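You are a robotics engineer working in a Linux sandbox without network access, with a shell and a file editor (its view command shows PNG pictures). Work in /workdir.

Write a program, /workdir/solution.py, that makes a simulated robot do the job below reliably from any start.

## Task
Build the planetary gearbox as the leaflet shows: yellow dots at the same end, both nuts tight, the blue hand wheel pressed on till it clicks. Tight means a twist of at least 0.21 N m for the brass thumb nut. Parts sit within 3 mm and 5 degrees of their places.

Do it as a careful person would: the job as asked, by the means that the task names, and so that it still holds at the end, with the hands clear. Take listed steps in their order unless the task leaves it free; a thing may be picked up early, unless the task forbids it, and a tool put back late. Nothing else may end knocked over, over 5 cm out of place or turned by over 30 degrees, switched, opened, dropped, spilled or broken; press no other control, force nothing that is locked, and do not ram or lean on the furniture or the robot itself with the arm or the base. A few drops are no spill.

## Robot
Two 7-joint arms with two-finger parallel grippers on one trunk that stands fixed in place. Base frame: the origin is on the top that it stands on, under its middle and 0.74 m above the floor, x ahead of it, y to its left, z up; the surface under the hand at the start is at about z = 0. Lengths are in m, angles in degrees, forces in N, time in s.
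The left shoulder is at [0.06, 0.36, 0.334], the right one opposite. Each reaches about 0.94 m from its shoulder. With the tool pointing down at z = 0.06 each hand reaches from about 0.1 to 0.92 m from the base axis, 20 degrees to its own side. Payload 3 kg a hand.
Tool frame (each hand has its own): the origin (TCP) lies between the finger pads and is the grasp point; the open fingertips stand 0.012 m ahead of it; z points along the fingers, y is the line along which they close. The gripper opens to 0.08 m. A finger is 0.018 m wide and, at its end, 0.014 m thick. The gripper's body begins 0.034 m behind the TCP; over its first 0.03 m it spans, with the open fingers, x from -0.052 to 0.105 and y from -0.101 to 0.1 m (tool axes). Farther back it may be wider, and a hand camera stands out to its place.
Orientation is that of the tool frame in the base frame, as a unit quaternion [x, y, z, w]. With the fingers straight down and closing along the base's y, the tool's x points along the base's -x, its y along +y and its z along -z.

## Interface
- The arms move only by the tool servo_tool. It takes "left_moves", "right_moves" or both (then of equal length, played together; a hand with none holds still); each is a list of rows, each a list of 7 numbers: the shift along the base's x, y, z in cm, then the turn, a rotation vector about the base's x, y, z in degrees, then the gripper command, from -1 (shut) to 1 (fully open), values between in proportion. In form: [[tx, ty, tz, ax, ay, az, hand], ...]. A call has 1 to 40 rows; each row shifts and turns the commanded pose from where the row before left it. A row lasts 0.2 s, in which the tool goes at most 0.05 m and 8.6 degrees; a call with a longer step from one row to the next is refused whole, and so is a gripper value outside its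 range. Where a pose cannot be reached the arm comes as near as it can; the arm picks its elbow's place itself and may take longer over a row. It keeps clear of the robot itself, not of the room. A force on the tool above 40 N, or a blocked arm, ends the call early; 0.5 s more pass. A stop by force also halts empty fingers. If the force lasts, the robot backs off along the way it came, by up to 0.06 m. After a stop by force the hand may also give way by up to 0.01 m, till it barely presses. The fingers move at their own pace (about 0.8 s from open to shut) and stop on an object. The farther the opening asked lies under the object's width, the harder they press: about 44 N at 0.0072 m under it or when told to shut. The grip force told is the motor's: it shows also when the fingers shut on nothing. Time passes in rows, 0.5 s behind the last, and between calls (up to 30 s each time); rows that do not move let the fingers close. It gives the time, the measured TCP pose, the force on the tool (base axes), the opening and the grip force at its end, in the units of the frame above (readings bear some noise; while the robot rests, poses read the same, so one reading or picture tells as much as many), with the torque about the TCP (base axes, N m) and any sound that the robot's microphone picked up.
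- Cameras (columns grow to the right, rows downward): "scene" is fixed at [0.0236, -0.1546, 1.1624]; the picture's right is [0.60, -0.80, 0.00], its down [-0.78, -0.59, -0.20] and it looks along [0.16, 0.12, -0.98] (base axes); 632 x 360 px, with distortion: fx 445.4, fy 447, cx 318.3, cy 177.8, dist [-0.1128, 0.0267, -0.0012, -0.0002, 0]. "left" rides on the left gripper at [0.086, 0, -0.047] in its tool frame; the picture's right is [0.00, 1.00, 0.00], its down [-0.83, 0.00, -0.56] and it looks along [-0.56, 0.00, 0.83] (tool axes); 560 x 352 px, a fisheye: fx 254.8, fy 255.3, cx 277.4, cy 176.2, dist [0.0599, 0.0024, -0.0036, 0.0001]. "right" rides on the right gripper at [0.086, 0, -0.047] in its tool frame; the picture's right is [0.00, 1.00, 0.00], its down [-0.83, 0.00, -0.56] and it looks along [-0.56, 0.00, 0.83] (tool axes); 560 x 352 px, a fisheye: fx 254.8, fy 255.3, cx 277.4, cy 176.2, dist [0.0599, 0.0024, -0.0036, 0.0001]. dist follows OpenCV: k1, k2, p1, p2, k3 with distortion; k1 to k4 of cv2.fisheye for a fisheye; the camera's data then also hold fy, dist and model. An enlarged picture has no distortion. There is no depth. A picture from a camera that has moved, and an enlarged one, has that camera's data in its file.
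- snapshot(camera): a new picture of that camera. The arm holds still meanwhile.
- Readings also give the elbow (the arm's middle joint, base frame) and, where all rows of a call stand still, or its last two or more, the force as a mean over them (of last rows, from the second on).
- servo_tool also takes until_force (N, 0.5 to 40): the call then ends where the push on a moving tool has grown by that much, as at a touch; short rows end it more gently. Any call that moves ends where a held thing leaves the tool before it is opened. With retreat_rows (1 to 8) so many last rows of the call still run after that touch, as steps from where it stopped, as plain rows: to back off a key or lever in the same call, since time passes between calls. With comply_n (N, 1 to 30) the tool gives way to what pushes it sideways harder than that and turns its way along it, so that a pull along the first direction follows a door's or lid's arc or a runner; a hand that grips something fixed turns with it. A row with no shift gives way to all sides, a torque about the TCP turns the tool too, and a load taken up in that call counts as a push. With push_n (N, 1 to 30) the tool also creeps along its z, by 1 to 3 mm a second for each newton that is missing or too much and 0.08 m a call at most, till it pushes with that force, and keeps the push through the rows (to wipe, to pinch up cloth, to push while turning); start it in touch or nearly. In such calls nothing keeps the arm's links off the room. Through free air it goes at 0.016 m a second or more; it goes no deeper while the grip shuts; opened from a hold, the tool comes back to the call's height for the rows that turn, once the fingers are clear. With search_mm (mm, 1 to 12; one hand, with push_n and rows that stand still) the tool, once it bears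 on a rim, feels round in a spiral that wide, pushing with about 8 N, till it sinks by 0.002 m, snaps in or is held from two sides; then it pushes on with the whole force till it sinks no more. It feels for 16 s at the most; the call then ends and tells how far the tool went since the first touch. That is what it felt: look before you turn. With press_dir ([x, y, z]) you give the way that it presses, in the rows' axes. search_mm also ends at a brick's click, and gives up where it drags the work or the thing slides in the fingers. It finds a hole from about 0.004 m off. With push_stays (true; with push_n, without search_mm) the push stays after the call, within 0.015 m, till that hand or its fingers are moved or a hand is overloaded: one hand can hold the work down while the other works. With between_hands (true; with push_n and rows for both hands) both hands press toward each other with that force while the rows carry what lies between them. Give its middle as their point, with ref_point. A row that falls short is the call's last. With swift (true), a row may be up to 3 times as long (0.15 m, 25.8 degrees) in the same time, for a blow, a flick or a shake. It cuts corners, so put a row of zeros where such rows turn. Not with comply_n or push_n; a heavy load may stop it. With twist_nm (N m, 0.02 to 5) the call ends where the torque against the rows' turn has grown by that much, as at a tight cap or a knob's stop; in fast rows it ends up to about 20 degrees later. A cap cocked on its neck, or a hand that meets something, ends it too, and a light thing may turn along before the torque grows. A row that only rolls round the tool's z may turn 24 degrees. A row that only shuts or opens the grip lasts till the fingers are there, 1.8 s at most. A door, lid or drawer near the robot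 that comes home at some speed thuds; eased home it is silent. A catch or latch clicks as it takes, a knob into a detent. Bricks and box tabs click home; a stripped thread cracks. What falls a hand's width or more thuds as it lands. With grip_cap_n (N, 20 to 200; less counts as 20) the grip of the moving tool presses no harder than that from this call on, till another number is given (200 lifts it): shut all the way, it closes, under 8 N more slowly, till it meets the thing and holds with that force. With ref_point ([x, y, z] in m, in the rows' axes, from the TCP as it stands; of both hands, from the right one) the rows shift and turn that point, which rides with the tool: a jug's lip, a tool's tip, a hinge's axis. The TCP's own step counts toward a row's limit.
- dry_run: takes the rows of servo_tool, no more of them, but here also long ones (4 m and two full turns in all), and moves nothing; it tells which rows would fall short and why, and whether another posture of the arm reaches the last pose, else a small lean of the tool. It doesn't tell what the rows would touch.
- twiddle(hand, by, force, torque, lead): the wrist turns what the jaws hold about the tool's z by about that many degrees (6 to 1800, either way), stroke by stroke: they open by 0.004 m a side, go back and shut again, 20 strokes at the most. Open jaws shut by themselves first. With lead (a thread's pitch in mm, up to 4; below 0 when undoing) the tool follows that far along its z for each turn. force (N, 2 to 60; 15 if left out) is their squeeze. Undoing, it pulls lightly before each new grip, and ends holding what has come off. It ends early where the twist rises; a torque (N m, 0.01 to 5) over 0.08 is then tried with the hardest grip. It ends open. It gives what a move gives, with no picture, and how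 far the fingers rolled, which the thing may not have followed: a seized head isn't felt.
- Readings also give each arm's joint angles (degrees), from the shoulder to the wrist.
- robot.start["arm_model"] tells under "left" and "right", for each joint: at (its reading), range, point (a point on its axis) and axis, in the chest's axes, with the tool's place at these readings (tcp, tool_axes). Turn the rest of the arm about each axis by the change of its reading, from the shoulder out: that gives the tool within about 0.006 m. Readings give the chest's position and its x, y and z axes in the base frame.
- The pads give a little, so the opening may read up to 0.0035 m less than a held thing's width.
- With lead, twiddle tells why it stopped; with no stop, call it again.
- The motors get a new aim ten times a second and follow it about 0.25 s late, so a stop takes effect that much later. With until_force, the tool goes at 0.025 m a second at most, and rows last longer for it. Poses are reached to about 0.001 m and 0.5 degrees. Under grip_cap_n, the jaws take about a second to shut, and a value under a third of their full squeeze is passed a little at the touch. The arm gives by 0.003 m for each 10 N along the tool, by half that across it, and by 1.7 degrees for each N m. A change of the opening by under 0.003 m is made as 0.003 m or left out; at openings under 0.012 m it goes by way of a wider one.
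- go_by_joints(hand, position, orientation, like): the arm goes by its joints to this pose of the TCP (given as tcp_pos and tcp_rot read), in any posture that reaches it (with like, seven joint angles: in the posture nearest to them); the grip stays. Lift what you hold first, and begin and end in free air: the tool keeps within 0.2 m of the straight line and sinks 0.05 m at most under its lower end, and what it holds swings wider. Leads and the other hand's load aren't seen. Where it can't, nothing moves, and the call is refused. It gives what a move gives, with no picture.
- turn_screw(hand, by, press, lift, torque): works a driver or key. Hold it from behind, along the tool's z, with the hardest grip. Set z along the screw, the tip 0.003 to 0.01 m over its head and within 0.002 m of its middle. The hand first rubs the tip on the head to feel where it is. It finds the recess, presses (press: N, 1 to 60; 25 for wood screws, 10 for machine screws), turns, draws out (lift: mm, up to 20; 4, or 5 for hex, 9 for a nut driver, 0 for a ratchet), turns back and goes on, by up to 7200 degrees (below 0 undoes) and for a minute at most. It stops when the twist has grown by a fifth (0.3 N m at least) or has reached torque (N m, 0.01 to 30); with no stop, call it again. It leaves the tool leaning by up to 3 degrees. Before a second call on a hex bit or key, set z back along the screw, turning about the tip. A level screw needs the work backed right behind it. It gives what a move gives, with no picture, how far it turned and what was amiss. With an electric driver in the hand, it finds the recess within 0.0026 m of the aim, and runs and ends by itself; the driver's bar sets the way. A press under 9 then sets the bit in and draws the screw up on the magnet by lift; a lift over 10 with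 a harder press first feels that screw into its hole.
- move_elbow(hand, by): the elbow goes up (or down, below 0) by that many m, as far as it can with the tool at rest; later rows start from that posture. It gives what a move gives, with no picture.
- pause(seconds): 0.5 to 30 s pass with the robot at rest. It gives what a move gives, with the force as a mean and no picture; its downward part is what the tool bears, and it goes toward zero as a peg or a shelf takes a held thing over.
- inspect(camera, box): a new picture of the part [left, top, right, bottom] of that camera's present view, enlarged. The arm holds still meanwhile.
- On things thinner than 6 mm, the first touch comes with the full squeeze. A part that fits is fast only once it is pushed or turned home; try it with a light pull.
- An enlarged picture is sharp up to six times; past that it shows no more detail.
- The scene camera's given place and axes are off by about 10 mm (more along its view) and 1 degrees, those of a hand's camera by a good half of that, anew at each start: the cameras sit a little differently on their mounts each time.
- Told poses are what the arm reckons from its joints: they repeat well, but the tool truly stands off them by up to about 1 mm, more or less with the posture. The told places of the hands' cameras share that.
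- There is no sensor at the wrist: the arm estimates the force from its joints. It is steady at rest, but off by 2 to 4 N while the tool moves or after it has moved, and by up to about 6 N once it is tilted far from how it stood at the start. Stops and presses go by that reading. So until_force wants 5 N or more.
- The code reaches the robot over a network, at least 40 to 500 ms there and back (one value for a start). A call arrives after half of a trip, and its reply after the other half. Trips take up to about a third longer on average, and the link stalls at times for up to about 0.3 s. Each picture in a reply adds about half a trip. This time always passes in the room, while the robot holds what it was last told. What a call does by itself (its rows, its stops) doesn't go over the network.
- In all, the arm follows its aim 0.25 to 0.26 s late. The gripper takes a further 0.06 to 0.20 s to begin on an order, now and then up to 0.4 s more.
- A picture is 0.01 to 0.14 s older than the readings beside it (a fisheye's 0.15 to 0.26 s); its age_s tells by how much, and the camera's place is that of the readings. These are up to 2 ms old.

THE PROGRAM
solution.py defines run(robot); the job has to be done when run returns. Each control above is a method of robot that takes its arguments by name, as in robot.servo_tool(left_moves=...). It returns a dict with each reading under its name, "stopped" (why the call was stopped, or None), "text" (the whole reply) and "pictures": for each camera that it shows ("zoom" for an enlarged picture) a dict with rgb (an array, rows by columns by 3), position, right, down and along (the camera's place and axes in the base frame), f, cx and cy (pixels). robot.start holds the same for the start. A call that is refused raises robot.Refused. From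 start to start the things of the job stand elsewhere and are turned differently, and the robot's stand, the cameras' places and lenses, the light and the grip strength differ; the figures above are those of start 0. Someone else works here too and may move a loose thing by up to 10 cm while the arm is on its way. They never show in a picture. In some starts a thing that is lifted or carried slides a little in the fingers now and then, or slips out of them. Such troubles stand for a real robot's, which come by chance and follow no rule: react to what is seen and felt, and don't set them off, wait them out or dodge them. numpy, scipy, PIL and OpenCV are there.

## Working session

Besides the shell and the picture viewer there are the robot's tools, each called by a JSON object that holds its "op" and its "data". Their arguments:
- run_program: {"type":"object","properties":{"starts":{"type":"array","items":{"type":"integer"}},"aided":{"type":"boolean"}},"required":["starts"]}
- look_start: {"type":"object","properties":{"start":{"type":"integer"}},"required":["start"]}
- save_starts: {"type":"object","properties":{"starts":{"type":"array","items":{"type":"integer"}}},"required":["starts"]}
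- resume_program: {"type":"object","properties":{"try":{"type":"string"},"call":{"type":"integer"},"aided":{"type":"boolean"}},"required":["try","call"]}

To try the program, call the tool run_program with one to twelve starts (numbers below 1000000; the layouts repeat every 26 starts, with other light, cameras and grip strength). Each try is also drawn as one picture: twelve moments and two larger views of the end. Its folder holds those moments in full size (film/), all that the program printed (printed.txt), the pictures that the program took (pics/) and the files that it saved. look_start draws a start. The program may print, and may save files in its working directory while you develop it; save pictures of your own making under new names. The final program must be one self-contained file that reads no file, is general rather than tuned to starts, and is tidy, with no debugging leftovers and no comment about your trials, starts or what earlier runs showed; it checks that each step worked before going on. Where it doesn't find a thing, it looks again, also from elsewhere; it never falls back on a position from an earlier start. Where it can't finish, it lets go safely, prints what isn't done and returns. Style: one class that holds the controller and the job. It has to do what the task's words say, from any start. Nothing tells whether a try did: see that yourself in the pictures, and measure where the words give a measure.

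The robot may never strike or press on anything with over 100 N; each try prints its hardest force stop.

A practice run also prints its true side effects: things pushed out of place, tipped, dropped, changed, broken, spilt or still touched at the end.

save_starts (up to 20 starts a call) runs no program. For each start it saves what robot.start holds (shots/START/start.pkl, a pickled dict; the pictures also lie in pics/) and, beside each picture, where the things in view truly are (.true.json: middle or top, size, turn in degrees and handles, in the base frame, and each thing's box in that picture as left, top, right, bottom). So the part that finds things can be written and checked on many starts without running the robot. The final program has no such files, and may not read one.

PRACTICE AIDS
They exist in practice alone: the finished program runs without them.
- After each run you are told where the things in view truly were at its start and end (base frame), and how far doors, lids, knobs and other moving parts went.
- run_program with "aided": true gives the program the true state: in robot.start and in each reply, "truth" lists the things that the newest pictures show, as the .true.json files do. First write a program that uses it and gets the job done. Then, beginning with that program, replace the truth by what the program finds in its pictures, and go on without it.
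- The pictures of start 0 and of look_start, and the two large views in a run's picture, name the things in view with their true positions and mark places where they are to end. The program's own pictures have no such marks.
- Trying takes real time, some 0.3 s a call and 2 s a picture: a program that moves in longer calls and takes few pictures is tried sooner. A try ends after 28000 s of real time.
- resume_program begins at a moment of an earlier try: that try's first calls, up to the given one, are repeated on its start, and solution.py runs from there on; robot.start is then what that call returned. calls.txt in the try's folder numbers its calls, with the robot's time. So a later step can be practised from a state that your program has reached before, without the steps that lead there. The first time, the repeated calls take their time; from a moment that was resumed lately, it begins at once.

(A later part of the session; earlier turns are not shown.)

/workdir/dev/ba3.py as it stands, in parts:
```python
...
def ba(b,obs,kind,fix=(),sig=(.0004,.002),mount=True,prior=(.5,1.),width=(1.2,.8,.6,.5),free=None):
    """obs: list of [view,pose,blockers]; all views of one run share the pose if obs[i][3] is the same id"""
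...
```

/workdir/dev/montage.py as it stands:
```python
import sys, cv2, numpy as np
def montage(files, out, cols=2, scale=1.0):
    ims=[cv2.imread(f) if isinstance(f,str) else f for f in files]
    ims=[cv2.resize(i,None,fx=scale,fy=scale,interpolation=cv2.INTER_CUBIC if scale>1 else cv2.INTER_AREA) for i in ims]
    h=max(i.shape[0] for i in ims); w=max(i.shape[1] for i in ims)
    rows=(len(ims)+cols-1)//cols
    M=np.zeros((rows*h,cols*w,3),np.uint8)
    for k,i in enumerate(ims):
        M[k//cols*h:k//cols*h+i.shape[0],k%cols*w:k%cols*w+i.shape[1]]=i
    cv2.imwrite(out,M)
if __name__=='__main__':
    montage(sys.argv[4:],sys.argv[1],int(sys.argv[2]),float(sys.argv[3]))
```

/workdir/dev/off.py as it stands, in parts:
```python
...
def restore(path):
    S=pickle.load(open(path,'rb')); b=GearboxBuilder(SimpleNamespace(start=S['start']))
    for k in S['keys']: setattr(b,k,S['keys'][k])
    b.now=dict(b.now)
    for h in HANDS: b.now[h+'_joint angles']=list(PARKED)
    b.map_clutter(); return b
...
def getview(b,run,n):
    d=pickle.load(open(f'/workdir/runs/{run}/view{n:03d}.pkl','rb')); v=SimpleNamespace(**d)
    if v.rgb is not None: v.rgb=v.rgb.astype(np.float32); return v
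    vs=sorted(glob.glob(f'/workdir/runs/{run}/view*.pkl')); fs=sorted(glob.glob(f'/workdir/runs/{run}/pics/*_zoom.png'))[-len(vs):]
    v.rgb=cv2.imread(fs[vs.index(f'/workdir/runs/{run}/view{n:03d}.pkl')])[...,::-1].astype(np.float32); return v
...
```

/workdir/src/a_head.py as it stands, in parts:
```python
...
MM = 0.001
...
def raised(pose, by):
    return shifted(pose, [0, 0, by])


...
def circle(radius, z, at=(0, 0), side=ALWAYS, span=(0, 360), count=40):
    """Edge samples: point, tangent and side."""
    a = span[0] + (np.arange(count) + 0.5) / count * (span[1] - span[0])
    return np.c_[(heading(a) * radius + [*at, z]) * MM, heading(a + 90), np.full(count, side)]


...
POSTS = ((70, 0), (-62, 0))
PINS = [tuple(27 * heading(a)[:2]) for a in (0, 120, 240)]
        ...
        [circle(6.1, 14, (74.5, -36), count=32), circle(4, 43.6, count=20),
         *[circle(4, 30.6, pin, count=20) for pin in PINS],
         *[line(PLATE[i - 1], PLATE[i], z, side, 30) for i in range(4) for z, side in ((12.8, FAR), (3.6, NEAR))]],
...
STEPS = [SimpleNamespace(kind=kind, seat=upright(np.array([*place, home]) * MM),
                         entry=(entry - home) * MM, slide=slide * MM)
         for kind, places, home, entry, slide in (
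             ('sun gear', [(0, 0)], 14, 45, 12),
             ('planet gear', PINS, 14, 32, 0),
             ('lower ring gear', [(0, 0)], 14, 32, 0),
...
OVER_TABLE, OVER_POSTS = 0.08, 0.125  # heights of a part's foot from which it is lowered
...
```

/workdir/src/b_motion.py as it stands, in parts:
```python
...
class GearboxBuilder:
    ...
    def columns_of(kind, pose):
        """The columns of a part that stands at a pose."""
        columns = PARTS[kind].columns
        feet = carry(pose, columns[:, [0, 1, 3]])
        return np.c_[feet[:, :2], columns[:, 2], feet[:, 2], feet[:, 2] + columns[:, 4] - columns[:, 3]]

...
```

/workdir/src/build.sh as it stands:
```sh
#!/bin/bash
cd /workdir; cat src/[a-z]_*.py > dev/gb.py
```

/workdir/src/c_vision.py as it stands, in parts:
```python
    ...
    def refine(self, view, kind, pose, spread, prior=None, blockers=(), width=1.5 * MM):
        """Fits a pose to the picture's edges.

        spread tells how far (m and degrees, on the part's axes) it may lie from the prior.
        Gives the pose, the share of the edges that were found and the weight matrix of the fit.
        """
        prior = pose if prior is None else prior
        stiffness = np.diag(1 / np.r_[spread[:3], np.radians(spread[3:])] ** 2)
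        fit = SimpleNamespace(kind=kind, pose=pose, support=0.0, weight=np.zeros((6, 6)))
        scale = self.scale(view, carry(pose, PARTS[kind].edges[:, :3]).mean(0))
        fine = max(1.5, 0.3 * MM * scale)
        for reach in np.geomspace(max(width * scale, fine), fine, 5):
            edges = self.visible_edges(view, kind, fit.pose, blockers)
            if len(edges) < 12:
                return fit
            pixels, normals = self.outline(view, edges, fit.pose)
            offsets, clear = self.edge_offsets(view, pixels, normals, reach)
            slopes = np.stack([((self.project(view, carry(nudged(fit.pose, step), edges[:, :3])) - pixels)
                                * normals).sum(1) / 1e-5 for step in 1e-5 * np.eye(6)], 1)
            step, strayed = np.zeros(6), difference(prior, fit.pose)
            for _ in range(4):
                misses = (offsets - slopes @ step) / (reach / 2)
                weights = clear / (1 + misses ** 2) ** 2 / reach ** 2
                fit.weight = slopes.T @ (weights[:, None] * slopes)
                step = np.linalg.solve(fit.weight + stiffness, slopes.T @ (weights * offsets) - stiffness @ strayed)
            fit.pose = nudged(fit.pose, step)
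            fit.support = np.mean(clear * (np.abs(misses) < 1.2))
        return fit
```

```bash
cd /workdir; R=runs/028_start0; python dev/montage.py /tmp/m.png 3 0.8 $R/fit382.jpg $R/fit391.jpg $R/fit392.jpg $R/fit363.jpg $R/fit227.jpg $R/fit306.jpg; grep above $R/log.txt | cut -c1-80 | tail -4
```

```text
[317 464s] above [ 0.06 -0.3  22.67  0.05  0.13  0.05] [0.4, -0.2, -0.2] [-0.03,
[340 498s] above [-0.33  0.07 55.7   0.03 -0.05 -0.04] [0.3, -0.9, 0.6] [0.02, -
[373 541s] above [-0.43 -0.09 55.19 -0.07 -0.08  0.12] [0.4, 0.5, -1.0] [0.0, 0.
[394 575s] above [-0.74 -0.25 31.94  0.15  0.02 -0.01] [-0.6, -0.1, -0.7] [-0.11
```

View /tmp/m.png

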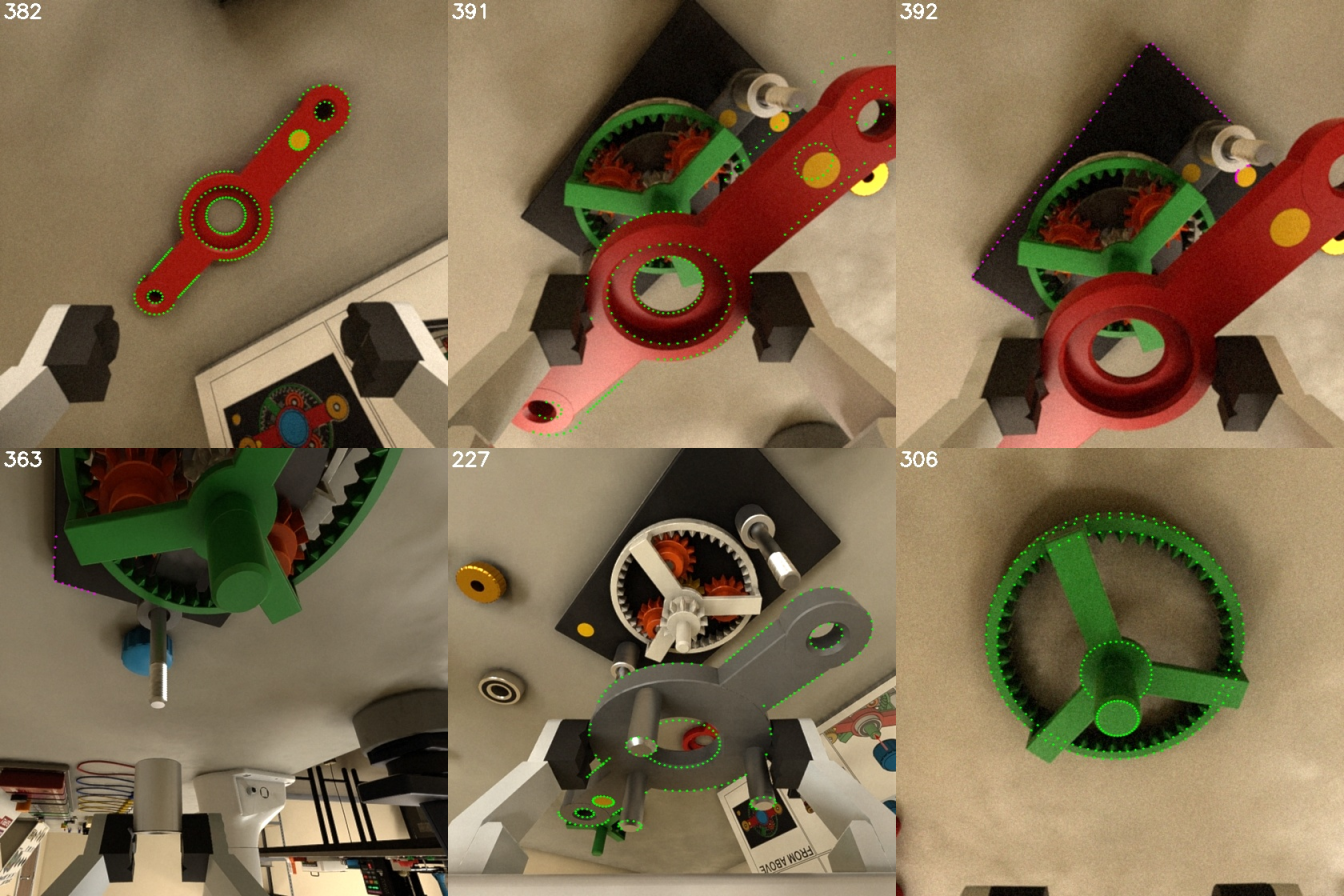

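```bash
cd /workdir; R=runs/028_start0; python - <<'E'
import cv2,sys; sys.path.insert(0,'dev')
from montage import montage
ims=[]
for n in (73,92,264,283,112,174,89,109):
    im=cv2.imread(f'runs/028_start0/fit{n:03d}.jpg'); m=((im[...,1]>200)&(im[...,0]<80)&(im[...,2]<80)).nonzero(); cy,cx=int(m[0].mean()),int(m[1].mean())
    ims.append(cv2.resize(cv2.getRectSubPix(im,(200,200),(cx,cy)),(340,340),interpolation=cv2.INTER_CUBIC))
montage(ims,'/tmp/m.png',4)
E
```

```text
(no output)
```

View /tmp/m.png

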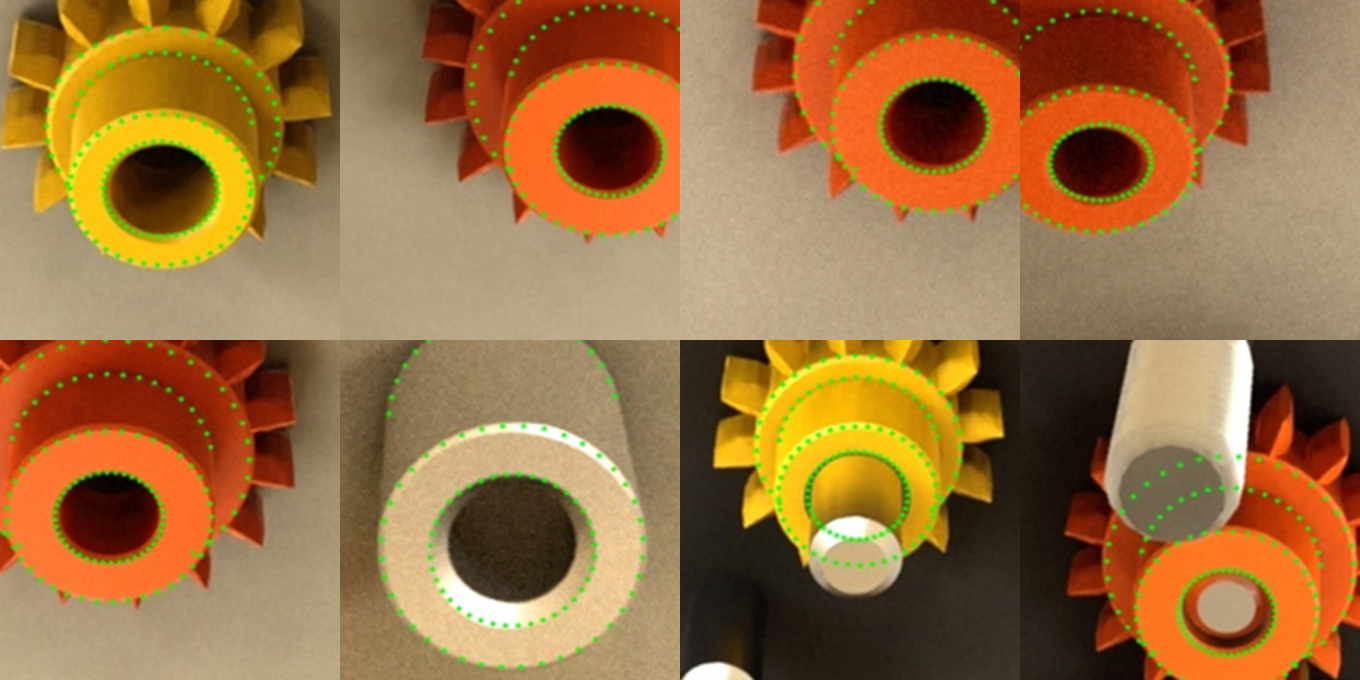

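```bash
cd /workdir; python - <<'E'
p='src/a_head.py'; s=open(p).read()
s=s.replace("*[circle(4, 30.6, pin, count=20) for pin in PINS],","*[circle(4, 30.6, pin, count=20) for pin in PINS], *[circle(2.8, 98.6, post, count=16) for post in POSTS],")
open(p,'w').write(s)
p='src/c_vision.py'; s=open(p).read()
s=s.replace("(np.abs(misses) < 1.2)","(np.abs(misses) < 1.8)")
open(p,'w').write(s)
E
bash src/build.sh; cat > /tmp/a.py <<'E'
import sys,re; sys.path.insert(0,'dev')
from ba3 import *
R='028_start0'; b=restore(f'runs/{R}/s0.pkl'); obs=[]
ns=sorted(int(f[-7:-4]) for f in glob.glob(f'runs/{R}/view*.pkl')); print(ns[:26])
for n in [n for n in ns if 33<=n<=64]+[82]:
    v=getview(b,R,n); f=b.refine(v,'base',b.base,(.003,.003,.0005,.15,.15,2),width=2*MM)
    if f.support>.6: obs.append([v,f.pose,(),n])
for i,n in ((1,101),(2,122),(3,142),(4,163),(5,183),(6,205),(7,228),(8,250),(9,273),(10,294),(11,315),(12,338),(13,371),(14,392)):
    c=restore(f'runs/{R}/s{i}.pkl'); v=getview(b,R,n); bl=[c.columns_of(k,c.base@s) for k,s in c.fitted]
    bl.append(c.columns_of(STEPS[i].kind,raised(c.base@STEPS[i].seat,OVER_POSTS-STEPS[i].seat[2,3])))
    f=b.refine(v,'base',c.base,(.003,.003,.0005,.15,.15,2),blockers=bl,width=2*MM); obs.append([v,f.pose,bl,n])
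r=ba(b,obs,'base',width=(1.5,1,.8,.6)); print(r[1])
E
OMP_NUM_THREADS=1 python /tmp/a.py
```

```text
[6, 9, 13, 16, 20, 23, 26, 29, 32, 35, 38, 41, 44, 47, 52, 55, 58, 61, 64, 68, 73, 81, 82, 89, 92, 100]
base z14.0 side0 r6.1: dr +0.02±0.03 dz -0.02±0.40 n571 sup 0.99 mad 0.10
base z43.6 side0 r4.0: dr -0.04±0.04 dz +0.11±0.40 n285 sup 0.96 mad 0.10
base z30.6 side0 r4.0: dr -0.05±0.02 dz +0.02±0.40 n765 sup 0.97 mad 0.11
base z98.6 side0 r2.8: dr +0.19±0.02 dz +0.20±0.40 n639 sup 0.75 mad 0.20
base z12.8 side-1 r999: dr +0.03±0.05 dz +0.06±0.41 n1854 sup 0.99 mad 0.05
base z3.6 side1 r999: dr -0.12±0.08 dz -0.38±0.48 n476 sup 0.84 mad 0.09
[[-0.13  0.28 -0.11  0.04  0.03  0.02]
 [-0.07  0.09 -0.14  0.04  0.02  0.02]]
```

```bash
cd /workdir; ls; wc -l src/*.py dev/*.py
```

```text
dev
pics
runs
shots
solution.py
src
start0
   290 src/a_head.py
   357 src/b_motion.py
   159 src/c_vision.py
   268 src/d_survey.py
    98 src/e_plan.py
   240 src/f_handle.py
    25 dev/ba0.py
    21 dev/ba1.py
    21 dev/ba2.py
    49 dev/ba3.py
    47 dev/dbg.py
   125 dev/e_handle_old.py
    52 dev/exp_put.py
  1412 dev/gb.py
    35 dev/geo.py
    53 dev/geo2.py
    12 dev/job.py
    59 dev/kin.py
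    45 dev/lib.py
    57 dev/meas.py
    12 dev/montage.py
    55 dev/off.py
    33 dev/plantest.py
     7 dev/t1.py
    18 dev/top.py
  3550 total
```

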